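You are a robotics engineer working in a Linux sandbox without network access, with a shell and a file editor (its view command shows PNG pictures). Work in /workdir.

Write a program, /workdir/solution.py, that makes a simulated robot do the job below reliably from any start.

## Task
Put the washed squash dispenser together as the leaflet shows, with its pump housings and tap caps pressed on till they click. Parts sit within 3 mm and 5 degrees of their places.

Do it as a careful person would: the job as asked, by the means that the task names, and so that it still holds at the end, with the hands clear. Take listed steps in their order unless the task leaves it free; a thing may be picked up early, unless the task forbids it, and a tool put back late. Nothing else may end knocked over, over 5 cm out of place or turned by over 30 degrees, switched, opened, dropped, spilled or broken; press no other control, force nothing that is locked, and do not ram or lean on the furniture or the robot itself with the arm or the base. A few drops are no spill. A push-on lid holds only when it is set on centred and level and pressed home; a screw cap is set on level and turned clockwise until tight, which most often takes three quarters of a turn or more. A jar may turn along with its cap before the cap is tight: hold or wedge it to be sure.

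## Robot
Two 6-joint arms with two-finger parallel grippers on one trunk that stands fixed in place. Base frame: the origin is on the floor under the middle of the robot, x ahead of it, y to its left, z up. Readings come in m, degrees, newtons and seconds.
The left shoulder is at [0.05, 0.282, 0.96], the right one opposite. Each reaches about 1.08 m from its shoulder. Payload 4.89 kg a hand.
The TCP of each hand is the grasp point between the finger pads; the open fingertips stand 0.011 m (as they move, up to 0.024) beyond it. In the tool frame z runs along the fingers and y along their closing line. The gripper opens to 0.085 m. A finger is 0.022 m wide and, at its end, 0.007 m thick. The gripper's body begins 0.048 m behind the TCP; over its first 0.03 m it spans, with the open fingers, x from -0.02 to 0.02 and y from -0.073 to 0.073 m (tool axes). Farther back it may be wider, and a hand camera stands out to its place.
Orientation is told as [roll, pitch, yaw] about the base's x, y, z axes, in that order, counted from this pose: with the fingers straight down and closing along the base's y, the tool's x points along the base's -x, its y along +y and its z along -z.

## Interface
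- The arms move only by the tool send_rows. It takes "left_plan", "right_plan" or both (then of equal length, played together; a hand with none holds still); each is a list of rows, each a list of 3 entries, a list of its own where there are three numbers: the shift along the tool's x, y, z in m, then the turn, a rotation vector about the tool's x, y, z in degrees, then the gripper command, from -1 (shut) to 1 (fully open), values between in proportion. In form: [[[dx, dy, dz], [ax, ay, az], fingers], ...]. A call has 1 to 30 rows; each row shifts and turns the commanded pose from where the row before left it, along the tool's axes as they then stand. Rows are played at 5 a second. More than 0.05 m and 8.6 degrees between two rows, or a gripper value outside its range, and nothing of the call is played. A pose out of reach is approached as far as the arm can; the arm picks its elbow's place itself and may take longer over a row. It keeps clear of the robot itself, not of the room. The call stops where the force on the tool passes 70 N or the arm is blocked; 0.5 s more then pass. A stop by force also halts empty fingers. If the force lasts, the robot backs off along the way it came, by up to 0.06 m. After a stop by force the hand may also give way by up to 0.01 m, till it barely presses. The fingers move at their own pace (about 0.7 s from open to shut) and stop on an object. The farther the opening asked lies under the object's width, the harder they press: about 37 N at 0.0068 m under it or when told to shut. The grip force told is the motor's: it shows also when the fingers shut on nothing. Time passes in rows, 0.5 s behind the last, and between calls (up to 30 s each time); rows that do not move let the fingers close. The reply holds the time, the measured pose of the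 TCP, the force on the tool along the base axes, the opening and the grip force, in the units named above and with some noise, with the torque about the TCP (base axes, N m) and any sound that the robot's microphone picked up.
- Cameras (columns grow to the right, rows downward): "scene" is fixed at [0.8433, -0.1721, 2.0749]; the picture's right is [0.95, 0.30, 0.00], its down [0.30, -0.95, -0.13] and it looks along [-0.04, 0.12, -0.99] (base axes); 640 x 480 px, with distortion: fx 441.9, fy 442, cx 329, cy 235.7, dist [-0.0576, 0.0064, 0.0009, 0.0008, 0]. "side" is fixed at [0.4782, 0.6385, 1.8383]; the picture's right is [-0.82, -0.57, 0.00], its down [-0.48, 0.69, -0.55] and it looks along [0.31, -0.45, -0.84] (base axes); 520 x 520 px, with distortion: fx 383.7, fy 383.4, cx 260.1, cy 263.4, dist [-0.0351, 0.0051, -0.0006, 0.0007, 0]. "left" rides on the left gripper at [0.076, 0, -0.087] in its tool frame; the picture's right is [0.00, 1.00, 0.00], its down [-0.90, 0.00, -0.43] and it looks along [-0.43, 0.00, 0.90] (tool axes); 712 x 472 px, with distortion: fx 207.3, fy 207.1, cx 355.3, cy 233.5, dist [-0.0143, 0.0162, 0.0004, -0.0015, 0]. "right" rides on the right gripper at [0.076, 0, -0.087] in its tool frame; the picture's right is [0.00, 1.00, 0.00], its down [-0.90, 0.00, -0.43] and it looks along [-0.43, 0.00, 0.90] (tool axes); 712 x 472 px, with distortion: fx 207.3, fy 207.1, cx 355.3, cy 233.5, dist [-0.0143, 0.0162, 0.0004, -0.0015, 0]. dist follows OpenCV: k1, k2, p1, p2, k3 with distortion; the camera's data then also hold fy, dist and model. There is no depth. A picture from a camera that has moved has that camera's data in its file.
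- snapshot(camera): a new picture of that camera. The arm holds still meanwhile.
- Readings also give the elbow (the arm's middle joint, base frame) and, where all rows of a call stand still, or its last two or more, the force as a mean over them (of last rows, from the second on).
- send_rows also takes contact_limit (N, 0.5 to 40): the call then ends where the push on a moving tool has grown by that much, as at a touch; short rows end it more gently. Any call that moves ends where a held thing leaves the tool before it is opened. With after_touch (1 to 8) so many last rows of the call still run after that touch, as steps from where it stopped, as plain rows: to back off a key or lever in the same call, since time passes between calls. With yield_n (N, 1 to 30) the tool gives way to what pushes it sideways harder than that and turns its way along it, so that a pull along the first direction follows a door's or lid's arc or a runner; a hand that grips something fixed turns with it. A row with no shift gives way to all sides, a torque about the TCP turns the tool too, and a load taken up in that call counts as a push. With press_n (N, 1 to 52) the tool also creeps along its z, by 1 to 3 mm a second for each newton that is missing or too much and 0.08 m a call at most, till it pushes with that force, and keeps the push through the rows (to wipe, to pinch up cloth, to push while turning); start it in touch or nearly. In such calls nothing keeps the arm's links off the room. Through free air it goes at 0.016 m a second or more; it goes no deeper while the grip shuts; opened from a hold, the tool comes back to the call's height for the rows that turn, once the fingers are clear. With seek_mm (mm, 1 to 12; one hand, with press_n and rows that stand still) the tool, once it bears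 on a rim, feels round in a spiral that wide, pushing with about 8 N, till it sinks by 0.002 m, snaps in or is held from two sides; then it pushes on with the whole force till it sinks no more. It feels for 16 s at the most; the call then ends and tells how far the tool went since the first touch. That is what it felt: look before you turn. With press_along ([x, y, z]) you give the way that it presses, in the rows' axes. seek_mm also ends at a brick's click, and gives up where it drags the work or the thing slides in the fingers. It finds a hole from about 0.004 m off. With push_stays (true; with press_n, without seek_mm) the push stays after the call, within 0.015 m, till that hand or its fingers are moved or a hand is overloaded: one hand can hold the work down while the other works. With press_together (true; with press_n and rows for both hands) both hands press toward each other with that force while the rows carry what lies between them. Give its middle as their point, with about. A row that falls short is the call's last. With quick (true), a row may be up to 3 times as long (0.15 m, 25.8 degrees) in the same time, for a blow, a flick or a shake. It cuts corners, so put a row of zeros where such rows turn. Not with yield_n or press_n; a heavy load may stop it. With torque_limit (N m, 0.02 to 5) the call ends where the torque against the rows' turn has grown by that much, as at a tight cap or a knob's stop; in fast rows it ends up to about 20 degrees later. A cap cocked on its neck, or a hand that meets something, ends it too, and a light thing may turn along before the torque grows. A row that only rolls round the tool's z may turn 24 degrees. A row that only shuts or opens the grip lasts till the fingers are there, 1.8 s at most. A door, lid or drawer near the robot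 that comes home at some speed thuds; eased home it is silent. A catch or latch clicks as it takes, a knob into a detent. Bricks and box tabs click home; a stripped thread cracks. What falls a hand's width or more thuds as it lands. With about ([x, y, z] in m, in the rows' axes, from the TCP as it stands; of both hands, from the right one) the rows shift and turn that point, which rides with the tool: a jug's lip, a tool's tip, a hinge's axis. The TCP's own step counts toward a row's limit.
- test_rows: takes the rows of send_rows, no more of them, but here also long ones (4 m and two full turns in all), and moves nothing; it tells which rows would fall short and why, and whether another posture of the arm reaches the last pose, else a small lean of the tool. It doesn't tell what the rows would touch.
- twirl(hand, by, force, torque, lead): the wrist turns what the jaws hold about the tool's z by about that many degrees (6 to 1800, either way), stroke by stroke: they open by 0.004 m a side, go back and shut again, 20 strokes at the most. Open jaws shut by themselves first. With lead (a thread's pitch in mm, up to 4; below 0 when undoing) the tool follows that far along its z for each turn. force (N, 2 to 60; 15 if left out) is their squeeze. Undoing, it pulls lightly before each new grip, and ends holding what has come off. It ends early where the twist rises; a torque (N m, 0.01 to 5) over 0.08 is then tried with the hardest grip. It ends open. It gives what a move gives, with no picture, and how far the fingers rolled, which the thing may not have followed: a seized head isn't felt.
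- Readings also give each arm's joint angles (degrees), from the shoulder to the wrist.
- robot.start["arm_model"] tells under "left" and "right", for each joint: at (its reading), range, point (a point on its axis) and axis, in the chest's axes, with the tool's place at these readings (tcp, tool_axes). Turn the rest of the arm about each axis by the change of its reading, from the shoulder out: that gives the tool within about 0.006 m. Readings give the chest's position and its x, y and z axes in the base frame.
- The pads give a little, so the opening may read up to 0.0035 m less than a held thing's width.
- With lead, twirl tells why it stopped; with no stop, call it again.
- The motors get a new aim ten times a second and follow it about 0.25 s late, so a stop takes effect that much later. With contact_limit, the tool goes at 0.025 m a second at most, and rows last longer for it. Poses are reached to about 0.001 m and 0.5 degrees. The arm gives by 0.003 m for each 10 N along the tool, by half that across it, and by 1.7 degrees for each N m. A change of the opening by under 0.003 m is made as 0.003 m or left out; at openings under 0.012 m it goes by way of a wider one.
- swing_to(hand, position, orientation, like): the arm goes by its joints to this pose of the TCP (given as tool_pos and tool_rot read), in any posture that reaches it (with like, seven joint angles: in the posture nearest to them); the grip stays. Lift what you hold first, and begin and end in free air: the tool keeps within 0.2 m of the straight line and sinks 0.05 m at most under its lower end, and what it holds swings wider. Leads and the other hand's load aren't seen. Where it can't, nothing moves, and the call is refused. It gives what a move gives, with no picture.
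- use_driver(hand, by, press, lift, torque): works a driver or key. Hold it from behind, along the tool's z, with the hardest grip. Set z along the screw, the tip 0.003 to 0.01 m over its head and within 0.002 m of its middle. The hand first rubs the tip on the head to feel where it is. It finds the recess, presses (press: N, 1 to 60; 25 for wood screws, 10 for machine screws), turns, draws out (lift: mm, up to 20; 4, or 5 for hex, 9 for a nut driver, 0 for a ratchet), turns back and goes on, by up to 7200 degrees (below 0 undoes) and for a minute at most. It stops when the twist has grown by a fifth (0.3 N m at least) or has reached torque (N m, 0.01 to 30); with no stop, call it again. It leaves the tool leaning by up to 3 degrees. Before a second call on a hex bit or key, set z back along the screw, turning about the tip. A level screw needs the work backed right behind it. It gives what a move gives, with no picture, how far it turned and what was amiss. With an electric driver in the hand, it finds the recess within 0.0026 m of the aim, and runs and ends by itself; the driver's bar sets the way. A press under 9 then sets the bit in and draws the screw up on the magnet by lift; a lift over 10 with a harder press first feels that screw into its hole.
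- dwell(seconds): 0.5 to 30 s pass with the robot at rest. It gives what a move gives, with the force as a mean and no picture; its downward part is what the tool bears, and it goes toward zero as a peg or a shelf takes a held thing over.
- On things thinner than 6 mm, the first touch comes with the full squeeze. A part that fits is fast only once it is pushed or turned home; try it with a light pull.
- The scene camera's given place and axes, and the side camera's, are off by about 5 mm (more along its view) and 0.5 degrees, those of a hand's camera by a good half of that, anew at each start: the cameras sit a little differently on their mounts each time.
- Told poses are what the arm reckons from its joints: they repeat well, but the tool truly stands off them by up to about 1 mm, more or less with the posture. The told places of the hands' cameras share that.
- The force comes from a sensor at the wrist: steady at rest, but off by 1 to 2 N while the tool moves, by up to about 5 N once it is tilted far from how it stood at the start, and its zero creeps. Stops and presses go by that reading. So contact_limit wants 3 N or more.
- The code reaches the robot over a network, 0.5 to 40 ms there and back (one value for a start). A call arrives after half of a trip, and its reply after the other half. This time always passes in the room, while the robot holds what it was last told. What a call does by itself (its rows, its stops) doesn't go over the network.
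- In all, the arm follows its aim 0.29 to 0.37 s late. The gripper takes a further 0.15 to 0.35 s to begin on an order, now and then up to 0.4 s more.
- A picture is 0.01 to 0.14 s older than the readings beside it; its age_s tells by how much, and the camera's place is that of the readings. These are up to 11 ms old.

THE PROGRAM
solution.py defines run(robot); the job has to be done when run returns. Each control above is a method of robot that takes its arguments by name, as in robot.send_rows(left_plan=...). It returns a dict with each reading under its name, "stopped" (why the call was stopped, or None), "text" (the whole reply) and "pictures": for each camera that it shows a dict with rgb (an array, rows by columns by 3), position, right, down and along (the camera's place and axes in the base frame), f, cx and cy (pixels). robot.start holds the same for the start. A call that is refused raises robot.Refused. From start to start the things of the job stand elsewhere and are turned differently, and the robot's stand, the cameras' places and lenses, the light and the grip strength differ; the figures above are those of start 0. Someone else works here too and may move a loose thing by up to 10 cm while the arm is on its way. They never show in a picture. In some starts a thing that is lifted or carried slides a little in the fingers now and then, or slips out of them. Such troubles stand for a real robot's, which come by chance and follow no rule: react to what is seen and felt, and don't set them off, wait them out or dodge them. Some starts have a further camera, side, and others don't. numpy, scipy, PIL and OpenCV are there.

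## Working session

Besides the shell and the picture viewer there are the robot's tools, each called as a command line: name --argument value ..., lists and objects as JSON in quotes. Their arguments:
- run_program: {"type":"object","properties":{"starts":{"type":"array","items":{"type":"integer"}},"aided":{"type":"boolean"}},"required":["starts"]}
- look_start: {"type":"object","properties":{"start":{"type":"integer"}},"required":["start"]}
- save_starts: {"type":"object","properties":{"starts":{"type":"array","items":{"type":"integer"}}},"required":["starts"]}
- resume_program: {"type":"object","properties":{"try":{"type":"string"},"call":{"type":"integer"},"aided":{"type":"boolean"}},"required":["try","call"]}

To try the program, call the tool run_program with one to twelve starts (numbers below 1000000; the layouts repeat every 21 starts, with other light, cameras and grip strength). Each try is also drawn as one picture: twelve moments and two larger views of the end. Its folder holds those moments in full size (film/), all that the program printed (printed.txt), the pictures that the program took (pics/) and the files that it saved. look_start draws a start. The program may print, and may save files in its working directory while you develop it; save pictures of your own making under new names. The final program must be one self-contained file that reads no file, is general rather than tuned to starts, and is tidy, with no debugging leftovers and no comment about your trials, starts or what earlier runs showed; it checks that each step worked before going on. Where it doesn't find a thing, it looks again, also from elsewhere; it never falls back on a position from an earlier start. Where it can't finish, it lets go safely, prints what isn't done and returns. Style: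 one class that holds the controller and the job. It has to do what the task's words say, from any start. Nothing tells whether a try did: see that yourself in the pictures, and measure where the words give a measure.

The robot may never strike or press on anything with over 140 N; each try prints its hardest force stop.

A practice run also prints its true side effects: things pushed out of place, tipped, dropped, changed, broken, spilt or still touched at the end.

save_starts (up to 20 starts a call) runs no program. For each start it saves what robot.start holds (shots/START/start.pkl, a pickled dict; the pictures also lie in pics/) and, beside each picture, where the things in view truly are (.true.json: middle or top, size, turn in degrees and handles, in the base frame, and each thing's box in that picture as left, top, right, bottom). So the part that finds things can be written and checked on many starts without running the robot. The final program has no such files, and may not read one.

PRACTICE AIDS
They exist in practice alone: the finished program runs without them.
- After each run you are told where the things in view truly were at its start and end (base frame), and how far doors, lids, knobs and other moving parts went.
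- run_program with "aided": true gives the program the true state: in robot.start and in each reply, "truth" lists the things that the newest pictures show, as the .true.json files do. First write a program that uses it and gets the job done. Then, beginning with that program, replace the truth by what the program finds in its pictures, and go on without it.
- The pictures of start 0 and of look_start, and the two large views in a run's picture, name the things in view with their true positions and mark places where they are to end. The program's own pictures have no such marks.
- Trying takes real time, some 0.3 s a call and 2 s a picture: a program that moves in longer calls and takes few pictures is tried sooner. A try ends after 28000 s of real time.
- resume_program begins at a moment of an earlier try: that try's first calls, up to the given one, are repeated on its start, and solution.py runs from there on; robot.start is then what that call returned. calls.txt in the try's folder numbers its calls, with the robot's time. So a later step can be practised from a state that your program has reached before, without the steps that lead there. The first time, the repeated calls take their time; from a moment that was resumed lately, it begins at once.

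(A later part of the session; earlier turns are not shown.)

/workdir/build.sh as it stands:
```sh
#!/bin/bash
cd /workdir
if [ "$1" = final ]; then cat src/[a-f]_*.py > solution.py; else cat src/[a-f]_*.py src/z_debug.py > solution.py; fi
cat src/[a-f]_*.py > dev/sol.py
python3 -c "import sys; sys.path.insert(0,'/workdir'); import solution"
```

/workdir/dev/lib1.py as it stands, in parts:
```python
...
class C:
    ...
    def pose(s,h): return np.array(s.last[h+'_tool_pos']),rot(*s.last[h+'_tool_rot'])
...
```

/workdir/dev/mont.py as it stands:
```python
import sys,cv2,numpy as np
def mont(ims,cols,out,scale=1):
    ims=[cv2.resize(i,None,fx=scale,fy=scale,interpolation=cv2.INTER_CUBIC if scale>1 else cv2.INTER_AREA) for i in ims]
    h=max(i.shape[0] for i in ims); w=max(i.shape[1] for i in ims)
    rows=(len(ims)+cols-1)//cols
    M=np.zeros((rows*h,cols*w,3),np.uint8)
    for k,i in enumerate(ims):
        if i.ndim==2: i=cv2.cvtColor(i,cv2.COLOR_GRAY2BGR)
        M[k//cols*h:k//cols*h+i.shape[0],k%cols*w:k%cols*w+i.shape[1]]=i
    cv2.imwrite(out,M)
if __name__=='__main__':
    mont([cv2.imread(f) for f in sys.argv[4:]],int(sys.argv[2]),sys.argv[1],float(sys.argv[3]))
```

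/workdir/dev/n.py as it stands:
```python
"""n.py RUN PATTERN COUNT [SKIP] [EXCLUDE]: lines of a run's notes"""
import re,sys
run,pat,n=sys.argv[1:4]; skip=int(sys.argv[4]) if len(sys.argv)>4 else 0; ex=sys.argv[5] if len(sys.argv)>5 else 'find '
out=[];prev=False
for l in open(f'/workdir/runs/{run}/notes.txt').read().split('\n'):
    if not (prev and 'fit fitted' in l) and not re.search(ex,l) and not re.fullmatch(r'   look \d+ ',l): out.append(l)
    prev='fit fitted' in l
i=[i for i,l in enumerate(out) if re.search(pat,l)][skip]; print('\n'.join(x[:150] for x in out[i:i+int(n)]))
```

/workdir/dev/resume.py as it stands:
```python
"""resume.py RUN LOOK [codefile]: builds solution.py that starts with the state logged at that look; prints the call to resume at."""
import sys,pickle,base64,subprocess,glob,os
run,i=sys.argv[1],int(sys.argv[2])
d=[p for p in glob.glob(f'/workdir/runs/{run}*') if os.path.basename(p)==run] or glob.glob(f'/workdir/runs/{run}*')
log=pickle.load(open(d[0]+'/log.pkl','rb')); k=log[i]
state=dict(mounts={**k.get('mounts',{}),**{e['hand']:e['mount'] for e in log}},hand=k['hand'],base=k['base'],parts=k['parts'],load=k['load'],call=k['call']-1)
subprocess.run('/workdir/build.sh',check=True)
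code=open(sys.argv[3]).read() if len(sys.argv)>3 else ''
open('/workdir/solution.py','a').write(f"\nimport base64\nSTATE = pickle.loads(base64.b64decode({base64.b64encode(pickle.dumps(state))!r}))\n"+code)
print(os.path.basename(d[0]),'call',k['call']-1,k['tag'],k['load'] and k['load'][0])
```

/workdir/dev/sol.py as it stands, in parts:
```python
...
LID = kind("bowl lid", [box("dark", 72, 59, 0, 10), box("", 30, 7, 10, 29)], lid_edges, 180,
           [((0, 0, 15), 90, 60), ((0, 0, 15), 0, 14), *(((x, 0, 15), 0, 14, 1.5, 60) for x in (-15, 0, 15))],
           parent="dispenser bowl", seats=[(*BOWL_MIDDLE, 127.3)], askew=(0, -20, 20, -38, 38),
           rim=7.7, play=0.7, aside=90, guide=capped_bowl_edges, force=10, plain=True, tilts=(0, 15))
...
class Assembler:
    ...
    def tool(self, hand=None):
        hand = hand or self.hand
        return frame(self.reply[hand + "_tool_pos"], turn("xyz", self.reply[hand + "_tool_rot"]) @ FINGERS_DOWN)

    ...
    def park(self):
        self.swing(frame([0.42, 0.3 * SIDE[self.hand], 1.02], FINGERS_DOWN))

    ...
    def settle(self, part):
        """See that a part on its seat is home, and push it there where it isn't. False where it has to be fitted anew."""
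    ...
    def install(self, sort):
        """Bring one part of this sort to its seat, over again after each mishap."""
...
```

```bash
cd /workdir && sed -n 40,254p src/z_debug.py
```

```text
class Spy:
    def __init__(self, robot):
        self.robot, self.start, self.Refused, self.calls = robot, robot.start, robot.Refused, 0

    def snapshot(self, **k):
        self.calls += 1
        self.shot = self.robot.snapshot(**k)
        return self.shot

    def send_rows(self, **k):
        self.calls += 1
        reply = self.robot.send_rows(**k)
        extra = [l for l in reply['text'].split('\n') if not l.startswith(('left_', 'right_', 'left j', 'right j', 'stops so', 'clock', 'chest', 'done'))
                 and 'as much as was asked' not in l]
        if extra: note(f'   TEXT #{self.calls}', [e[:170] for e in extra])
        return reply


class Debug(Assembler):
    def look(self, camera=None):
        view = Assembler.look(self, camera)
        if camera: return view
        o = self.robot.shot
        self.truth = o.get('truth')
        pic = dict(o['pictures'][self.hand]); pic['rgb'] = cv2.imencode('.png', np.asarray(pic['rgb']))[1]
        tag = '/'.join(f.name for f in traceback.extract_stack()[-6:-1] if f.name != '<listcomp>')
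        LOG.append(dict(tag=tag, hand=self.hand, pic=pic, tool=self.tool(), mounts=self.mounts, mount=self.mounts[self.hand], gap=self.gap(), truth=self.truth, call=self.robot.calls,
                        base=self.base and self.base.pose, clock=self.reply['clock'], parts=[(p.kind.name, p.pose, bool(p.seat)) for p in self.parts],
                        load=self.load and (self.load.part.kind.name, self.load.held)))
        if 'survey' not in tag: note(f'   look {len(LOG)-1}', self.tell(self.load.part.kind, self.tool() @ self.load.held) if self.load else '')
        odd = [f"{t['name']} {np.array(t['centre'])/MM} tilt {t['tilt']} yaw {t['yaw']}" for t in self.truth or [] if t['tilt'] > 8]
        if odd and odd != getattr(self, 'odd', 0): note('   TILTED', len(LOG) - 1, odd)
        self.odd = odd or getattr(self, 'odd', 0)
        return view

    def tell(self, sort, pose):
        near = [t for t in self.truth or [] if t['name'] == sort.name]
        if not near: return ''
        mid = apply(pose, [-0.045 * (sort is BOWL), 0, 0])
        t = min(near, key=lambda t: np.hypot(*(t['centre'][:2] - mid[:2])))
        d = np.r_[t['centre'][:2], t['foot_top_z'][0]] - mid
        yaw = (t['yaw'] + 90 - yaw_of(pose) + 90) % 180 - 90 if sort.period else 0
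        return f"truth-est {np.round(d / MM)} tilt {t['tilt']} yaw {yaw:.0f}"

    def plan(self, sort):
        t = time.time()
        way = Assembler.plan(self, sort)
        a, b = way.start @ way.grasp.tool, way.end @ way.grasp.tool
        text = (f"{sort.name} {way.hand} cost {way.cost:.1f} lean {180-tilt_of(a):.0f} w{way.grasp.width/MM:.0f} from {a[:3,3]/MM} roll {posture_for(way.hand,a)[5]:.0f} "
                f"to {b[:3,3]/MM} roll {posture_for(way.hand,b)[5]:.0f} {'' if way.seat else 'SETDOWN'} {time.time()-t:.1f}s")
        note(f"== #{self.robot.calls} t={self.reply['clock']:.0f}", text)
        return way

    def off(self, goal):
        return '' if goal is None else ((self.load_pose() if self.load else self.tool()) - goal)[:3, 3] / MM

    def grip(self, gap):
        Assembler.grip(self, gap)
        if not gap: note(f"   grip {self.gap()/MM:.1f} {self.reply[self.hand+'_grip_force']}N")

    def lower(self, depth, *a, **k):
        f0 = self.force()
        r = Assembler.lower(self, depth, *a, **k)
        goal = traceback.sys._getframe(1).f_locals.get('goal')
        note(f'   lower #{self.robot.calls}', 'free' if r else 'touch', self.off(goal), 'F', self.force() - f0)
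        return r

    def low_route(self, start, end):
        t = time.time()
        self.planned = Assembler.low_route(self, start, end)
        note(f'   route {len(self.planned)} rows {time.time()-t:.1f}s')
        return self.planned

    def play(self, poses, **options):
        if poses is getattr(self, 'planned', None) and not getattr(self, 'just', False) and RNG.random() < DROP.get(self.load.part.kind.name.split()[-1], DROP.get('all', 0)):
            n, sort, self.just = RNG.integers(int(FROM * len(poses)), len(poses) + 1), self.load.part.kind, True
            Assembler.play(self, poses[:n])
            if n == len(poses): self.swing(self.vantage(self.aim, 0.045 * RNG.random(), sort.aside * RNG.uniform(-1, 1)))
            note('   DROP', sort.name, n, 'of', len(poses), show(inverse(self.table()) @ self.load_pose()), 'look', len(LOG))
            self.load.part.pose = self.load_pose()
            self.fingers, self.load = self.load.grasp.width + 0.02, None
            Assembler.play(self, poses[n:n + 5] or [self.aim])
            BRIEF.append('D')
            raise RuntimeError(f'dropped {sort.name} on purpose')
        try:
            return Assembler.play(self, poses, **options)
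        except RuntimeError as e:
            if 'slipped' in str(e) and self.carried: note('   SLIP', show(inverse(self.table()) @ self.tool()), 'look', len(LOG), traceback.extract_stack()[-2].name, traceback.extract_stack()[-3].name); BRIEF.append('S')
            raise

    carried = True

    def install(self, sort):
        self.just = False
        TROUBLE.clear()
        try:
            Assembler.install(self, sort)
        except KeyError:
            BRIEF.append('HOPELESS-' + sort.name.split()[-1]); note('HOPELESS', sort.name, 'look', len(LOG))
            if any(sort is other for other in (PAN, HOUSING, BOWL)): raise
            self.recover()
            seat = self.free_seats(sort)[0]
            loose = [p for p in self.parts if p.kind is sort and not p.seat]
            if not self.missing(sort): self.parts = [p for p in self.parts if p is not min(loose, key=lambda p: self.ways_to_take(p).costs.min() * -1)]
            self.parts.append(Record(kind=sort, pose=seat.parent.pose @ seat.place, seat=seat)); self.handled = None

    def approach(self, sort):
        way = Assembler.approach(self, sort)
        if not stands(way.part): BRIEF.append('L')
        return way

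    def close_look(self, part, pose):
        note('   examine', part.kind.name, show(inverse(self.table()) @ pose), 'look', len(LOG))
        r = Assembler.close_look(self, part, pose)
        near = [t for t in self.truth or [] if t['name'] == part.kind.name]
        mid = apply(r.pose, part.kind.middle)
        t = min(near, key=lambda t: np.linalg.norm(t['centre'] - mid)) if near else None
        note(f'   examined {r.score:.2f}', show(inverse(self.table()) @ r.pose), f'tilt {tilt_of(r.pose):.0f}', t and f"truth-est {(t['centre'] - mid) / MM} tilt {t['tilt']}")
        return r

    def catch(self, way):
        before = way.part
        Assembler.catch(self, way)
        if way.part is not before: note('   CAUGHT'); BRIEF.append('C')

    def strays(self, part, views, tiles=0):
        t = time.time()
        r = Assembler.strays(self, part, views, tiles)
        if tiles: note('   strays', part.kind.name, tiles, f'{time.time()-t:.0f}s', ' | '.join(f"{f.score:.2f} {apply(inverse(self.table()) @ f.pose, part.kind.middle)/MM} t{tilt_of(f.pose):.0f}" for f in r[:3]))
        return r

    def feel_in(self, goal, *a):
        n = len(LINES)
        r = Assembler.feel_in(self, goal, *a)
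        hops = sum('lower' in l for l in LINES[n:])
        BRIEF.append(self.load.part.kind.name.split()[-1][:4] + (str(hops) if hops != 1 else '') + ('!' if r is None else ''))
        return r

    def press(self, free, force, done, *a):
        n = self.robot.calls
        r = Assembler.press(self, free, force, done, *a)
        goal = traceback.sys._getframe(1).f_locals.get('goal')
        if self.robot.calls > n: note('   press', traceback.extract_stack()[-2].name, r, self.robot.calls - n, 'steps', self.off(goal), 'F', self.force() - free)
        return r

    def look_at_seat(self, part):
        s = Assembler.look_at_seat(self, part)
        r = s.score > 0.3 and not s.amiss
        note('   placed', part.kind.name, r, f'{s.score:.2f}', show(inverse(part.pose) @ s.pose), self.tell(part.kind, part.pose))
        if not r: BRIEF.append('?')
        return s

    def measure_load(self, view, *a):
        before = self.load_pose() @ self.load.grasp.pivot
        Assembler.measure_load(self, view, *a)
        LINES[-1] += ' -> ' + show(inverse(before) @ self.load_pose() @ self.load.grasp.pivot)


STATE = None


def restored(robot):
    job = Debug.__new__(Debug)
    job.robot, job.reply = Spy(robot), robot.start
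    job.robot.calls = STATE['call']
    job.mounts, job.hand, job.clicked, job.surveys = STATE['mounts'], STATE['hand'], False, 1
    job.handled, job.doubted, job.vacated = None, [], []
    job.aim, job.fingers, job.grasp_tried, job.grasps_failed = job.tool(), min(job.gap(), OPEN), frame(), []
    kinds = {sort.name: sort for sort in SEARCH_ORDER}
    job.base, job.load = Record(kind=BASE, pose=STATE['base'], seat=None), None
    job.parts = [Record(kind=kinds[name], pose=pose, seat=None) for name, pose, seated in STATE['parts']]
    for sort in dict.fromkeys(id(s) for s in LEAFLET_ORDER):
        for part, (_, _, seated) in zip(job.parts, STATE['parts']):
            if seated and id(part.kind) == sort:
                part.seat = min(job.free_seats(part.kind), key=lambda seat: apart(seat.parent.pose @ seat.place, part.pose))
    if STATE['load']:
        name, held = STATE['load']
        sort = kinds[name]
        part = [p for p in job.parts if p.kind is sort and not p.seat][0]
        tools = [(apart(t @ g.tool, inverse(held)) + angle_between(t @ g.tool, inverse(held)) / 1000, i) for i, g in enumerate(sort.grasps) for t in sort.turns]
        job.load, job.fingers = Record(part=part, grasp=sort.grasps[min(tools)[1]], held=held, origin=part.pose), 0
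    return job


def way_for_load(job):
    part = job.load.part
    here = job.tool() @ job.load.held
    seat = min(job.free_seats(part.kind), key=lambda seat: apart(seat.parent.pose @ seat.place, here))
    end = min(seat.parent.pose @ seat.place @ part.kind.turns, key=lambda pose: angle_between(pose, here))
    return Record(part=part, seat=seat, end=end, grasp=job.load.grasp, hand=job.hand)


def experiment(job):
    if job.load:
        way = way_for_load(job)
        job.fit_in(way)
        job.settle(way.part)
    job.assemble()


def run(robot):
    global RNG
    RNG = np.random.default_rng(int(np.asarray(robot.start['pictures']['scene']['rgb']).sum()) if 'scene' in robot.start.get('pictures', {}) else 0)
    job = restored(robot) if STATE else Debug(Spy(robot))
    t = time.time()
    try:
        experiment(job) if STATE else job.run()
    except Exception:
        note(traceback.format_exc()); _print(traceback.format_exc()[-300:])
    finally:
        _print(' '.join(BRIEF), f'{time.time()-t:.0f}s')
        pickle.dump(LOG, open('log.pkl', 'wb'))
        open('notes.txt', 'w').write('\n'.join(LINES) + '\n')
```

```bash
cd /workdir && cat > /tmp/cocked.py <<'E'
def experiment(job):
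    part = min((p for p in job.parts if p.kind is LID), key=lambda p: p.pose[1, 3])
    part.seen_from, part.felt_home, part.tight = job.tool(), True, False
    job.handled = part
    if not job.settle(part):
        job.install(LID)
    job.park()
E
python3 dev/resume.py 040_start90 222 /tmp/cocked.py
```

```text
040_start90 call 1040 install/install/settle/sits/sits None
```

resume_program --try "040_start90" --call 1040

```text
start 90: the program ran to its end; ended at 2010 s after 82 calls; force stops 0; side effects: none; picture: runs/042_start90/film.png
truly, at the start (base frame, m): drip pan middle [0.658, 0.014, 0.751], turned -93.0 degrees; drip grid middle [0.644, 0.251, 0.755], turned -81.0 degrees; bowl seal middle [0.688, 0.499, 0.745], turned 7.0 degrees; pump bush middle [0.595, 0.094, 0.747], turned 178.0 degrees; impeller middle [0.821, -0.262, 0.746], turned -170.0 degrees; spray tube middle [0.677, -0.419, 0.777], turned -98.0 degrees; dispenser bowl middle [0.859, 0.276, 0.808], turned 169.0 degrees; tap piston middle [0.746, -0.356, 0.762], turned -65.0 degrees; bowl lid middle [0.907, 0.478, 0.755], turned 111.0 degrees; bowl seal middle [1.043, 0.28, 0.745], turned 145.0 degrees; pump bush middle [0.63, -0.12, 0.747], turned -35.0 degrees; impeller middle [0.675, -0.287, 0.746], turned 155.0 degrees; spray tube middle [0.67, -0.468, 0.777], turned -98.0 degrees; dispenser bowl middle [0.981, -0.217, 0.808], turned -93.0 degrees; tap piston middle [0.628, -0.246, 0.762], turned -165.0 degrees; bowl lid middle [0.976, -0.391, 0.755], turned 174.0 degrees
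truly, at the end (base frame, m): drip pan middle [0.768, 0.0, 0.763], turned -90.0 degrees; drip grid middle [0.768, -0.001, 0.771], turned 90.0 degrees; spray tube middle [0.9, -0.063, 0.958], turned -68.0 degrees; dispenser bowl middle [0.857, 0.063, 0.942], turned -90.0 degrees; bowl lid middle [0.881, 0.063, 1.018], turned 90.0 degrees; bowl seal middle [0.901, 0.063, 0.88], turned 132.0 degrees; spray tube middle [0.9, 0.063, 0.958], turned 68.0 degrees; dispenser bowl middle [0.856, -0.063, 0.942], turned -90.0 degrees; bowl lid middle [0.88, -0.063, 1.018], turned -90.0 degrees; pump housing middle [0.9, 0.063, 0.92], turned -97.0 degrees; tap cap middle [0.774, 0.064, 0.928], turned 118.0 degrees; pump housing middle [0.9, -0.063, 0.92], turned -48.0 degrees; tap cap middle [0.773, -0.063, 0.928], turned 149.0 degrees; tube holder middle [0.674, -0.443, 0.749], turned -98.0 degrees
? ? L lid 179s
```

```bash
cd /workdir && cut -c1-200 runs/042_start90/notes.txt | grep -v "fit fitted\|find " | tail -40; echo; python3 dev/n.py 040_start97 "pan" 60 0 "fit fitted" | cut -c1-200 | head -70
```

```text
   look 1 
   placed bowl lid False 0.81 [ 0.1 -0.3 4.8] [ 0. 0.3 -0.9] 
   look 2 
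   look 3 
   placed bowl lid False 0.82 [ 0.1 -0.5 4.9] [-0. 0.1 -0.6] 
   examine bowl lid [-21. -62.6 266.9] [ -0. 0.1 178.8] look 12
   look 12 
   look 13 
   look 14 
   examined 0.75 [-20.1 -65.5 266.9] [-3.2 0.2 -1.4] tilt 3 None
== #1072 t=1890 bowl lid left cost 5.4 lean 40 w14 from [ 872.3  -63.2 1047.7] roll 159 to [ 812.5 -210.5  780.9] roll 149 SETDOWN 5.0s
   examine bowl lid [-20.1 -65.5 266.9] [-3.2 0.2 -1.4] look 15
   look 15 
   look 16 
   look 17 
   examined 0.72 [-20.1 -65.2 266.8] [-3.3 -0.1 -1.4] tilt 3 None
== #1078 t=1905 bowl lid left cost 5.5 lean 40 w14 from [ 872.1  -62.9 1047.6] roll 159 to [ 812.5 -210.5  780.9] roll 149 SETDOWN 6.4s
   route 0 rows 0.6s
   grip 14.1 39.6N
   look 18 
   lower #1087 touch  F [-0.6  0.3  2.6]
   examine bowl lid [ -80. -210. -0.] [-0. 0. 0.] look 19
   look 19 
   look 20 
   look 21 
   examined 0.92 [ -79.4 -210.4 0.1] [ -0. -0. -179.7] tilt 0 None
== #1098 t=1964 bowl lid right cost 1.1 lean 40 w60 from [ 822.8 -217.   776.7] roll 81 to [ 881.8  -68.4 1038.7] roll 96  0.1s
   look 22 
   fit look_before 1.00/73 d [ 0.4 -0.4 -0.2] [ 0. 0. -0.1]
== #1100 t=1972 bowl lid right cost 0.8 lean 40 w60 from [ 822.4 -216.5  776.5] roll 81 to [ 881.8  -68.4 1038.7] roll 96  0.1s
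   route 19 rows 0.7s
   grip 60.0 39.7N
   look 23 
   look 24 
   look 25 
   fit line_up 0.81/103 d [-1.1 -0.1 -0.1] [-0. -0. 0.4]
   lower #1114 touch [-0.4 -0.3  0.5] F [-0.1 -0.6  1.6]
   look 26 
   look 27 
   placed bowl lid True 0.97 [-0.3 -0.3 0.6] [-0. 0.3 0.2] 

   find drip pan 0.57@677,63,176
   find drip grid 0.59@646,517,12
   find pump housing 0.51@668,322,-0 0.50@746,-464,-0
   find spray tube 0.45@640,-331,-0 0.43@638,-380,-0
   find rack 0.73@639,-357,-0
   find bowl seal 0.78@750,599,-0 0.65@747,465,-0
   find tap cap 0.83@687,232,-0 0.60@708,-370,-0
   find impeller 0.76@713,-212,-0 0.72@667,-465,-0
   find tap piston 0.32@635,-87,-0 0.31@675,-280,-0
   find pump bush 0.62@654,-150,-0 0.48@863,-330,-0
   find dispenser bowl 0.35@920,-205,-2
   find tap piston 0.32@635,-87,-0 0.31@675,-280,-0
== #20 t=40 drip pan right cost 2.7 lean 32 w3 from [677.  -40.4 776.8] roll 18 to [761.4 154.4 789.2] roll -149  0.1s
   fit look_before 0.71/67 d [ 0.4 1.8 -0.8] [ 0. -0. -0.2]
== #23 t=60 drip pan right cost 2.2 lean 32 w3 from [676.  -42.2 776. ] roll 19 to [761.4 154.4 789.2] roll -149  0.1s
   route 26 rows 1.7s
   grip 3.2 37.8N
   TEXT #27 ['stopped in row 6 (right hand): the held thing left the tool; the commanded pose is now the measured one']
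   SLIP [-223.7 -93.3 86.7] [-179.7 -32. 175.4] look 9 move rise
PRINT trying again: the drip pan slipped out of the fingers
   find dispenser bowl 0.55@848,314,159 0.26@918,-205,-2
   find bowl lid 0.67@901,513,173 0.47@1010,-449,144
   find drip pan 0.46@678,62,175
   find drip grid 0.59@648,516,12
   find pump housing 0.60@669,320,-0 0.49@746,-464,-0
   find spray tube 0.39@636,-379,-0 0.38@638,-330,-0
   find rack 0.67@638,-357,-0
   find bowl seal 0.70@748,464,-0 0.46@752,599,-0
   find tap cap 0.55@687,231,-0 0.53@706,-370,-0
   find impeller 0.60@713,-212,-0 0.49@667,-464,-0
   find tap piston 0.47@673,-280,-0 0.33@635,-89,-0
   find pump bush 0.32@864,-330,-0 0.06@966,-285,-0
   find dispenser bowl 0.26@918,-205,-2
   find spray tube 0.21@637,-379,-0 0.05@630,-97,-0
   find tap piston 0.33@635,-89,-0
   find pump bush 0.50@655,-150,-0 0.39@864,-330,-0
   find spray tube 0.21@637,-379,-0 0.02@607,-607,-0
   examine drip pan [-222.7 11.1 -0.7] [ 0. -0. 175.4] look 17
   examined 0.63 [-221.8 10. -1.6] [-0. 0. -4.3] tilt 0 None
   find dispenser bowl 0.70@848,314,159 0.40@920,-206,-2
   find bowl lid 0.83@901,513,173 0.46@1009,-448,144
   find drip grid 0.53@647,516,12
   find pump housing 0.59@669,320,-0 0.52@746,-464,-0
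   find spray tube 0.40@639,-382,-0 0.30@639,-331,-0
   find rack 0.67@640,-358,-0
   find bowl seal 0.78@747,464,-0 0.70@751,598,-0
   find tap cap 0.66@687,231,-0 0.50@709,-372,-0
   find impeller 0.67@714,-212,-0 0.47@668,-465,-0
   find tap piston 0.35@635,-89,-0 0.31@677,-282,-0
   find pump bush 0.51@655,-150,-0 0.45@863,-330,-0
   find spray tube 0.07@677,-283,-0 0.06@634,-92,-0
   find tap piston 0.35@635,-89,-0 0.31@677,-282,-0
   find spray tube 0.04@586,-577,-0 0.02@587,-562,-0
   find dispenser bowl 0.71@848,314,159 0.47@920,-206,-2
   find bowl lid 0.87@900,513,173 0.49@1009,-448,144
   find drip grid 0.49@647,516,12
   find pump housing 0.60@669,320,-0 0.52@746,-464,-0
   find spray tube 0.39@638,-381,-0 0.36@640,-331,-0
   find rack 0.68@640,-358,-0
   find bowl seal 0.71@747,464,-0 0.71@751,599,-0
```

```bash
cd /workdir && grep -v "fit fitted\|  find \|  look [0-9]* *$\|route" runs/040_start97/notes.txt | cut -c1-190 | sed -n 8,110p
```

```text
   SLIP [-223.7 -93.3 86.7] [-179.7 -32. 175.4] look 9 move rise
PRINT trying again: the drip pan slipped out of the fingers
   examine drip pan [-222.7 11.1 -0.7] [ 0. -0. 175.4] look 17
   examined 0.63 [-221.8 10. -1.6] [-0. 0. -4.3] tilt 0 None
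== #90 t=251 drip pan right cost 3.1 lean 24 w3 from [681.4 163.9 775.9] roll -140 to [763.4 153.7 789.5] roll -148  0.0s
   fit look_before 0.60/54 d [-1. 0.5 0.1] [-0. 0. -2.]
== #93 t=293 drip pan right cost 2.4 lean 24 w3 from [684.  164.4 776. ] roll -137 to [763.4 153.7 789.5] roll -148  0.0s
   grip 2.7 37.4N
   fit line_up 1.00/31 d [-1.7 -0.1 -0.4] [ 0. -0. 0.1]
   lower #110 touch [ 0.  -0.4  5.8] F [ 0.  -0.8  0.9]
   press feel_in False 1 steps [ 0.2 -0.3  5.5] F [ 0.3 -0.9  4.1]
   lower #115 touch [0.6 0.2 6. ] F [ 0.5 -0.5  2. ]
   press feel_in False 1 steps [0.6 0.2 5.9] F [ 0.7 -0.7  5. ]
   lower #119 touch [-1.1 -0.5  5.6] F [ 0.5 -0.3  1.3]
   press feel_in False 1 steps [-1.1 -0.5  5.6] F [ 0.8 -0.4  3.5]
   lower #124 touch [-0.3 -0.7  6.2] F [ 0.5 -0.6  1.6]
   press feel_in False 1 steps [-0.3 -0.7  6.2] F [ 0.6 -0.8  4.4]
   lower #129 touch [-0.3  1.6  5.4] F [ 0.5 -0.1  1.7]
   press feel_in False 1 steps [-0.3  1.7  5.3] F [ 0.9 -0.4  4.8]
   lower #134 touch [ 0.3 -0.1  6. ] F [0.9 0.6 1.5]
   press feel_in False 1 steps [ 0.2 -0.1  5.9] F [0.6 0.3 4.6]
   lower #139 touch [0.2 0.1 5.4] F [-0.8  0.5  1.6]
   press feel_in False 1 steps [0.  0.1 5.2] F [-0.8  0.1  4.7]
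   lower #144 touch [-0.2 -0.1  5.7] F [-0.3  0.   1.4]
   press feel_in False 1 steps [-0.2 -0.   5.5] F [-0.2 -0.1  3.7]
   lower #149 touch [ 1.2 -0.9  5.5] F [0.4 0.3 1.2]
   press feel_in False 1 steps [ 1.1 -0.9  5.4] F [0.  0.1 4.4]
   lower #153 touch [-1.3 -0.7  5.6] F [0.6 0.1 1.2]
   press feel_in False 1 steps [-1.3 -0.7  5.6] F [0.8 0.1 3.6]
   lower #158 touch [1.1 0.8 5.3] F [0.6 0.  1.7]
   press feel_in False 1 steps [1.3 0.8 5.4] F [ 0.2 -0.4  4.6]
   lower #162 touch [0.1 0.7 6. ] F [ 0.1 -0.1  1. ]
   press feel_in False 1 steps [0.1 0.7 6. ] F [-0.3 -0.4  4.4]
   fit line_up 1.00/31 d [-0.3 -0.3 -0.5] [ 0. -0. -0.2]
   lower #176 touch [-0.2 -0.1  5.6] F [-0.4 -0.2  1.2]
   press feel_in False 2 steps [-0.4 -0.1  5.6] F [-0.4 -0.6  6.3]
   lower #182 touch [ 0.9 -0.6  5.3] F [0.3 0.1 1.6]
   press feel_in False 1 steps [ 0.8 -0.6  5.3] F [ 0.  -0.3  4.8]
   lower #187 touch [-0.4  1.6  5.9] F [ 0.1 -0.4  2. ]
   press feel_in False 1 steps [-1.1  1.   5.9] F [-0.1 -1.   4.8]
   lower #192 touch [-1.   0.4  5.6] F [0.  0.2 1.2]
   press feel_in False 1 steps [-1.   0.4  5.6] F [0.5 0.2 3.2]
   lower #196 touch [1.4 0.5 5.5] F [-0.4 -0.8  1.2]
   press feel_in False 1 steps [ 1.2 -0.1  5.6] F [-0.7 -0.3  4.5]
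   lower #200 touch [-0.5 -1.3  5.5] F [ 0.5 -0.1  1.3]
   press feel_in False 1 steps [-0.5 -1.2  5.4] F [ 0.2 -0.2  4.7]
   lower #205 touch [1.3 1.1 5.5] F [-0.1  0.   1.1]
   press feel_in False 1 steps [1.3 1.1 5.4] F [0.  0.  3.1]
   lower #210 touch [ 0.3 -1.4  5.7] F [0.1 0.1 0.6]
   press feel_in False 1 steps [ 0.2 -1.4  5.6] F [ 0.  -0.1  3.7]
   lower #214 touch [0.2 1.5 5.3] F [0.5 0.1 2.1]
   press feel_in False 1 steps [0.1 1.5 5.3] F [ 0.  -0.4  5.3]
   lower #218 touch [-2.7 -0.4  5.2] F [ 0.3 -0.4  1.5]
   press feel_in False 1 steps [-2.7 -0.5  5.2] F [ 0.  -0.6  4.5]
   lower #223 touch [0.6 0.6 5.5] F [ 0.3 -0.5  1.8]
   press feel_in False 1 steps [0.7 0.6 5.5] F [ 0.  -1.1  5. ]
   lower #228 touch [0.2 0.5 5.2] F [0.7 0.1 1. ]
   press feel_in False 1 steps [0.3 0.5 5.1] F [ 0.3 -0.4  4.2]
PRINT trying again: the drip pan doesn't go in
   lower #237 touch  F [0.  0.5 2.8]
   examine drip pan [-226.3 0.4 -0.6] [-0. 0. -0.3] look 50
   examined 0.65 [-225.3 -1.5 -1.7] [-0. 0. -0.] tilt 0 None
   examine spray tube [-260.7 -429.9 4.6] [-0. 0. -0.] look 53
   examined 0.46 [-246.3 -428.3 17.6] [ 7.2 14.8 -128.5] tilt 16 None
   examine spray tube [-259.9 -380.5 4.1] [-0. 0. -0.] look 64
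   examined 0.39 [-243.9 -372.2 11.2] [ 3.9 18.2 -128.2] tilt 19 None
== #295 t=660 drip pan left cost 3.4 lean 32 w3 from [683.4 153.1 775.8] roll -8 to [760.7 -52.8 789.1] roll 155  0.0s
   fit look_before 0.70/66 d [-1. 0.6 0. ] [-0. -0. -0.1]
== #298 t=672 drip pan left cost 2.8 lean 32 w3 from [682.7 153.7 775.8] roll -8 to [760.7 -52.8 789.1] roll 155  0.0s
   grip 2.7 37.9N
   fit line_up 0.96/26 d [ 0.3 0. -0.2] [-0. -0. 0.2]
   lower #315 touch [-0.6 -0.4  2.9] F [-0.5  0.2 -0.5]
   press press_home False 2 steps [-0.6 -0.4  2.6] F [-3.2 -1.1  5.5]
   TEXT #322 ['stopped in row 5 (left hand): the held thing left the tool; the commanded pose is now the measured one']
   SLIP [-183. -78.2 87.4] [-177.6 -31.4 -1. ] look 72 swing line_up
PRINT trying again: the drip pan slipped out of the fingers
   examine drip pan [-196.2 -19.9 1. ] [ 0. -0. 179.8] look 80
   examined 0.38 [-195.8 -19.6 8.8] [ 0.6 16. 179.4] tilt 16 None
   examine drip pan [-177.2 26.2 48. ] [-0.2 -0.3 -0.2] look 83
   examined 0.39 [-198.5 -19.5 7.8] [ 0.7 11.1 179.1] tilt 11 None
   strays drip pan 1 26s 0.42 [-194.8  -21.1   20. ] t9 | 0.12 [  5.4 169.   48.4] t21 | 0.09 [-252.6  -41.9   21.5] t23
   examine drip pan [-193.1 -20.9 9.1] [ 0.8 -8.9 -0.6] look 89
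   examined 0.37 [-198.3 -19.7 7.9] [ 0.5 11.3 179.2] tilt 11 None
   examine drip pan [ 1.5 169.1 38.2] [-21.3 0.2 -91.3] look 92
   examined 0.10 [ -0.8 164.9 25.4] [14. -0. 91.5] tilt 14 None
   examine drip pan [-256.9 -41.9 11.4] [-0.3 23. -0.1] look 95
   examined 0.43 [-196.6 -19.3 7.4] [ 0.8 12.3 179.7] tilt 12 None
== #387 t=928 drip pan left cost 7.6 lean 12 w3 from [700.7 -71.9 786.8] roll -25 to [679.8 -54.  777.7] roll -22 SETDOWN 0.2s
   examine drip pan [-196.6 -19.3 7.4] [ 0.8 12.3 179.7] look 101
   examined 0.47 [-194.1 -19.1 10. ] [ 0.5 18.8 180. ] tilt 19 None
== #393 t=948 drip pan right cost 7.4 lean 13 w3 from [701.3 -71.9 788.8] roll 17 to [ 762.7 -283.7  777.4] roll 148 SETDOWN 0.2s
   grip 2.7 38.2N
   lower #404 touch  F [0.2 0.  0.8]
   examine drip pan [ -80. -420. 0.] [ 0. 0. 30.] look 105
   examined 0.30 [ -79. -419.  3.6] [ 0.6 -0.2 30.5] tilt 1 None
== #414 t=1012 drip pan right cost 6.4 lean 32 w3 from [ 762.9 -283.7  782.1] roll 148 to [ 762.7 -283.7  777.4] roll 148 SETDOWN 0.1s
   examine drip pan [ -79. -419.  3.6] [ 0.6 -0.2 30.5] look 108
   examined 0.33 [ -80.5 -418.6 5.6] [ -0.2 0.3 -149.7] tilt 0 None
== #420 t=1028 drip pan right cost 6.4 lean 32 w3 from [ 761.6 -282.8  783.3] roll 148 to [ 762.7 -283.7  777.4] roll 148 SETDOWN 0.2s
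   grip 2.7 38.0N
   lower #430 touch  F [ 0.  -0.8  1.2]
   examine drip pan [ -80. -420. 0.] [ 0. 0. 30.] look 112
   examined 0.32 [ -78.9 -417.9 3.4] [ -0.5 0.1 -149.7] tilt 1 None
```

```bash
cd /workdir && grep -v "fit fitted\|  find \|  look [0-9]* *$" runs/040_start98/notes.txt | cut -c1-190 | grep -n "bowl \(left\|right\)\|SLIP\|PRINT" | head -30; grep -v "  find \|  look [0-9]* *$" runs/040_start98/notes.txt | cut -c1-170 | tail -75; cat dev/off.py | head -70
```

```text
147:== #557 t=865 dispenser bowl right cost 1.3 lean 32 w3 from [ 555.6 -651.   880.3] roll -67 to [ 640.2 -506.8 1015.8] roll -52  0.0s
149:== #559 t=869 dispenser bowl right cost 1.1 lean 32 w3 from [ 554.8 -651.6  880.9] roll -67 to [ 640.2 -506.8 1015.8] roll -52  0.0s
156:== #583 t=910 dispenser bowl right cost 1.4 lean 40 w3 from [ 974.3 -356.7  880.5] roll -143 to [ 805.2 -424.5 1015.8] roll -145  0.0s
158:== #585 t=915 dispenser bowl right cost 1.1 lean 40 w3 from [ 974.3 -357.1  881. ] roll -143 to [ 805.2 -424.5 1015.8] roll -145  0.0s
162:   SLIP [ 41.5 286.4 191.2] [-179.9 -40.1 3. ] look 91 move rise
163:PRINT trying again: the dispenser bowl slipped out of the fingers
166:== #613 t=969 dispenser bowl right cost 1.4 lean 32 w3 from [ 982.2 -331.8  881.7] roll -156 to [ 806.8 -425.3 1016.4] roll -144  0.0s
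168:== #615 t=981 dispenser bowl right cost 1.3 lean 32 w3 from [ 982.3 -331.9  881.8] roll -156 to [ 806.8 -425.3 1016.4] roll -144  0.0s
172:   SLIP [-10.1 202.5 418.6] [-179.7 -31.9 -0.2] look 103 take install
173:PRINT trying again: the dispenser bowl slipped out of the fingers
207:PRINT trying again: the dispenser bowl is not to be seen
241:PRINT trying again: the dispenser bowl is not to be seen
275:PRINT trying again: the dispenser bowl is not to be seen
309:PRINT trying again: the dispenser bowl is not to be seen
343:PRINT stopped: the dispenser bowl is not to be seen; not done: dispenser bowl, tap piston, tap piston, tap cap, tap cap, bowl lid, bowl lid
   examine dispenser bowl [273.4 348.1 7.4] [ -2.6 1.2 -100.1] look 243
   examined 0.00 [273.4 348.1 7.4] [ -2.6 1.2 -100.1] tilt 3 None
   examine dispenser bowl [354.1 609.8 6.2] [ -1.7 -2.2 116.8] look 243
   examined 0.00 [354.1 609.8 6.2] [ -1.7 -2.2 116.8] tilt 3 None
   examine dispenser bowl [246.3 548.2 1.7] [ 0.5 1.7 101.3] look 243
   examined 0.00 [246.3 548.2 1.7] [ 0.5 1.7 101.3] tilt 2 None
PRINT trying again: the dispenser bowl is not to be seen
   examine bowl lid [121.6 463.3 -0.7] [ 0. -0. 145.7] look 250
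   examined 0.00 [121.6 463.3 -0.1] [ 0. -0. 145.7] tilt 0 None
   examine dispenser bowl [ 17.8 148.1 276.3] [0.8 0.5 0.3] look 250
   examined 0.01 [-24.8 191.2 2. ] [ 1.7 -0.2 -0.1] tilt 2 None
   strays dispenser bowl 1 17s 0.03 [-202.8   28.1   90.8] t5 | 0.02 [202.9 315.5  67.3] t0 | 0.01 [ 35.8 278.1  67.7] t0
   examine dispenser bowl [-188.1 27.8 21.7] [-0.2 5.3 -0.1] look 253
   examined 0.03 [-189.4 28.4 28.8] [-0.2 5.6 -0.8] tilt 6 None
   examine dispenser bowl [222.6 322.7 -0.2] [ 0. 0. 19.9] look 256
   examined 0.05 [249.5 247.9 7.8] [ 1.  8. -123.2] tilt 8 None
   examine dispenser bowl [ 17.6 267.7 0.2] [ -0. -0. -150.1] look 258
   examined 0.02 [ 92.7 283.1 0.1] [ 0. 0. 30.8] tilt 0 None
   examine bowl lid [121.3 463.7 -0.8] [ 0. -0. 145.8] look 269
   examined 0.00 [121.3 463.7 -0.1] [ 0. -0. 145.8] tilt 0 None
   examine dispenser bowl [ 17.6 148.2 276.3] [0.8 0.5 0.4] look 269
   examined 0.02 [ 21. 208.6 16.6] [-7.2 0.8 29. ] tilt 7 None
   strays dispenser bowl 2 38s 0.02 [270.7 367.8  79.1] t3 | 0.01 [267.  210.   67.1] t0 | 0.01 [231.2 482.1  67.4] t0
   examine dispenser bowl [271.7 343.9 12.5] [ 2.6 -2.3 -94.9] look 272
   examined 0.00 [271.7 343.9 12.5] [ 2.6 -2.3 -94.9] tilt 3 None
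   examine dispenser bowl [246. 208. -0.4] [ -0. -0. -174.7] look 272
   examined 0.05 [244.4 223.7 1.7] [ -0.8 1.1 159.1] tilt 1 None
   examine dispenser bowl [248.1 494.6 -0.1] [ 0. 0. 36.4] look 274
   examined 0.00 [248.1 494.6 -0.2] [ 0. 0. 36.4] tilt 0 None
   examine bowl lid [121. 463.8 -0.6] [ 0. -0. 145.9] look 281
   examined 0.00 [121. 463.8 -0.1] [ 0. -0. 145.9] tilt 0 None
   examine dispenser bowl [ 17.6 148.4 276.3] [0.8 0.5 0.4] look 281
   examined 0.02 [-23. 206.4 9.6] [ 8.6 1.2 -0.3] tilt 9 None
   strays dispenser bowl 3 62s 0.02 [280.7 367.1  75.5] t5 | 0.02 [358.8 587.1  83.5] t4 | 0.01 [148.8 390.3  66.9] t0
   examine dispenser bowl [271. 348.3 8.1] [ -5.2 0.6 -100.3] look 284
   examined 0.00 [271. 348.3 8.1] [ -5.2 0.6 -100.3] tilt 5 None
   examine dispenser bowl [347.6 609.6 17.4] [ -0.8 -3.6 118.7] look 284
   examined 0.00 [347.6 609.6 17.4] [ -0.8 -3.6 118.7] tilt 4 None
   examine dispenser bowl [134.1 405.3 -0.5] [ 0. -0. 134.2] look 284
   examined 0.02 [220.4 380.1 1.7] [ 1.3 0.7 77.9] tilt 1 None
PRINT trying again: the dispenser bowl is not to be seen
   examine bowl lid [121.4 463.1 -0.5] [ 0. -0. 145.7] look 293
   examined 0.00 [121.4 463.1 -0.1] [ 0. -0. 145.7] tilt 0 None
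   examine dispenser bowl [ 17.7 147.9 276.3] [0.8 0.5 0.3] look 293
   examined 0.01 [-23.6 204.3 10. ] [ 7.6 -1.4 0.2] tilt 8 None
   strays dispenser bowl 1 17s 0.03 [-202.8   29.6   90.8] t5 | 0.02 [183.  228.7  72.2] t4 | 0.01 [ 17.4   9.5 317.3] t0
   examine dispenser bowl [-188.1 31.6 21.7] [1.6 5.2 0.4] look 296
   examined 0.03 [-170.5 10. 31.1] [-1. -0.9 -0.8] tilt 1 None
   examine dispenser bowl [173.8 208.2 5.1] [ -4.1 -0.8 -101.9] look 299
   examined 0.03 [252.8 254.7 9.2] [-3.8 1.6 77.8] tilt 4 None
   examine dispenser bowl [ 19.4 30.6 249.9] [ 0.4 -0.1 83.3] look 302
   examined 0.01 [-47.6 41.9 188.7] [ -1.3 -0.4 -99.2] tilt 1 None
   examine bowl lid [121.3 463.2 -0.4] [ 0. -0. 145.7] look 313
   examined 0.00 [121.3 463.2 -0.1] [ 0. -0. 145.7] tilt 0 None
   examine dispenser bowl [ 17.7 148. 276.3] [0.8 0.5 0.4] look 313
   examined 0.01 [-24.1 191. 1.9] [ 1.7 -0.1 0. ] tilt 2 None
   strays dispenser bowl 2 41s 0.03 [269.3 368.3  78.9] t5 | 0.02 [266.6 210.8  67.5] t0 | 0.01 [231.9 484.7  67.2] t0
   examine dispenser bowl [271.8 343.6 12.7] [ 4.1 -2.8 -95.5] look 316
   examined 0.00 [271.8 343.6 12.7] [ 4.1 -2.8 -95.5] tilt 5 None
   examine dispenser bowl [245.6 208.7 -0. ] [ -0. -0.1 -174.3] look 316
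   examined 0.05 [243.2 222.9 -0.3] [ 0. -0. 153.6] tilt 0 None
   examine dispenser bowl [248.5 497.5 -0.3] [ 0. 0. 37.6] look 318
   examined 0.00 [248.5 497.5 -0.2] [ 0. 0. 37.6] tilt 0 None
   examine bowl lid [120.8 463.3 -0.3] [ 0. -0. 145.7] look 325
   examined 0.00 [120.8 463.3 -0.1] [ 0. -0. 145.7] tilt 0 None
   examine dispenser bowl [ 17.6 148.2 276.3] [0.8 0.5 0.5] look 325
   examined 0.01 [-25. 186.8 -0.2] [ 0. 0.1 -0.2] tilt 0 None
   strays dispenser bowl 3 64s 0.03 [277.8 367.6  75.7] t7 | 0.02 [363.  589.1  71.5] t2 | 0.02 [251.  529.5  70. ] t2
   examine dispenser bowl [268.7 345.1 9.3] [ -6.9 -1.7 -92.7] look 328
   examined 0.00 [268.7 345.1 9.3] [ -6.9 -1.7 -92.7] tilt 7 None
   examine dispenser bowl [355. 609.7 4.4] [ -2.2 -0.8 117.9] look 328
   examined 0.00 [355. 609.7 4.4] [ -2.2 -0.8 117.9] tilt 2 None
   examine dispenser bowl [246.1 548.1 2. ] [ 1. 1.5 101.4] look 328
   examined 0.00 [246.1 548.1 2. ] [ 1. 1.5 101.4] tilt 2 None
PRINT stopped: the dispenser bowl is not to be seen; not done: dispenser bowl, tap piston, tap piston, tap cap, tap cap, bowl lid, bowl lid
import sys,pickle,glob,time
sys.path.insert(0,'/workdir/dev')
import sol
from sol import *
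from mont import mont
np.set_printoptions(precision=1,suppress=True,linewidth=200)
def load(run): return pickle.load(open((glob.glob(f"/workdir/runs/{run}/log.pkl") or glob.glob(f"/workdir/runs/{run}*/log.pkl"))[0],"rb"))
def view(k,mask=True):
    p=dict(k['pic']); p['rgb']=cv2.imdecode(p['rgb'],1)
    v=make_view(p,k['tool']@k['mount'])
    if mask:
        for b in hand_blocks(k['gap']): cover(v,apply(k['tool'],b),1)
    return v
def show(pose): return f"{pose[:3,3]/MM} {Rotation.from_matrix(pose[:3,:3]).as_euler('xyz',degrees=True)}"
def blank(base):
    j=Assembler.__new__(Assembler); j.base=Record(kind=BASE,pose=base.copy(),seat=None); j.parts=[]; j.load=None; j.surveys=0; j.hand='left'; j.grasps_failed=[]; j.doubted=[]; j.vacated=[]
    return j
def draw(v,edges,pose,s=3,box=None,gamma=0.7):
    pts=[project(v,apply(pose,e[0]*MM)) for e in edges(apply(inverse(pose),v.pose[:3,3])/MM) if len(e[0])]
    P=np.vstack(pts)
    x0,y0=np.maximum(P.min(0)-15,0).astype(int); x1,y1=np.minimum(P.max(0)+15,v.rgb.shape[1::-1]).astype(int)
    if box: x0,y0,x1,y1=box
    im=cv2.resize(v.rgb[y0:y1,x0:x1,::-1],None,fx=s,fy=s,interpolation=cv2.INTER_CUBIC)
    im=(255*(im/255.)**gamma).astype(np.uint8)
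    fr=sample(v.free,P,cv2.INTER_NEAREST)
    for p,f in zip(P,fr): cv2.circle(im,(int((p[0]-x0+.5)*s),int((p[1]-y0+.5)*s)),1,(0,255,0) if f else (255,0,255),-1)
    return im
def surveys(pattern):
    for d in sorted(glob.glob(f'/workdir/runs/{pattern}/log.pkl')):
        log=pickle.load(open(d,'rb')); group=[]
        for i,k in enumerate(log+[dict(tag='')]):
            if 'survey' in k['tag'] and len(group)<8: group.append(i)
            elif group:
                yield d.split('/')[-2],log,group; group=[i] if 'survey' in k['tag'] else []
KINDS={s.name:s for s in SEARCH_ORDER}
def logs(pattern):
    for d in sorted(glob.glob(f'/workdir/runs/{pattern}/log.pkl')): yield d.split('/')[-2],pickle.load(open(d,'rb'))
def sit_views(pattern):
    for run,log in logs(pattern):
        last=None
        for i,k in enumerate(log):
            if k['load']: last=k
            if 'sits' in k['tag'] and i+1<len(log) and 'sits' in log[i+1]['tag'] and not k.get('done'):
                log[i+1]['done']=1; name=last['load'][0]; mid=(k['tool'][:3,3]+log[i+1]['tool'][:3,3])/2
                pose=min([p for n,p,s in k['parts'] if s and n==name],key=lambda p:np.hypot(*(p-last['tool']@last['load'][1])[:2,3]))
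                t=[t for t in k['truth'] or [] if t['name']==name]
                t=min(t,key=lambda t:np.hypot(*(t['centre'][:2]-pose[:2,3]))) if t else None
                if t and np.hypot(*(t['centre'][:2]-pose[:2,3]))>0.06: t=None
                yield run,i,KINDS[name],pose,[view(k),view(log[i+1])],t
def sheet(ims,n,size=300):
    out=[]
    for im in ims:
        s=size/max(im.shape[:2]); im=cv2.resize(im,None,fx=s,fy=s,interpolation=cv2.INTER_AREA); c=np.zeros((size,size,3),np.uint8); c[:im.shape[0],:im.shape[1]]=im[:size,:size]; out.append(c)
    out+=[out[0]*0]*(-len(out)%n)
    cv2.imwrite('/tmp/m.png',np.vstack([np.hstack(out[i:i+n]) for i in range(0,len(out),n)]))
def hand_views(pattern):
    """run, index, kind, grasp, view, pose as gripped (first estimate), truth, number of the look since the grip"""
    for run,log in logs(pattern):
        n=0
        for i,k in enumerate(log):
            if not k['load']: continue
            name,held=k['load']; sort=KINDS[name]
            if 'take' in k['tag'].split('/'): n,held0=0,held
            else: n+=1
            g=min(sort.grasps,key=lambda g:apart(g.tool,inverse(held0))+angle_between(g.tool,inverse(held0))/1000)
            pose=k['tool']@held0; mid=apply(pose,[-0.045*(sort is BOWL),0,0])
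            t=[t for t in k['truth'] or [] if t['name']==name and np.linalg.norm(np.array(t['centre'])-mid)<0.08]
            yield run,i,sort,g,view(k),pose,(t[0] if t else None),n
def job_at(log,i):
    """an Assembler with the state logged at look i (no robot)"""
```

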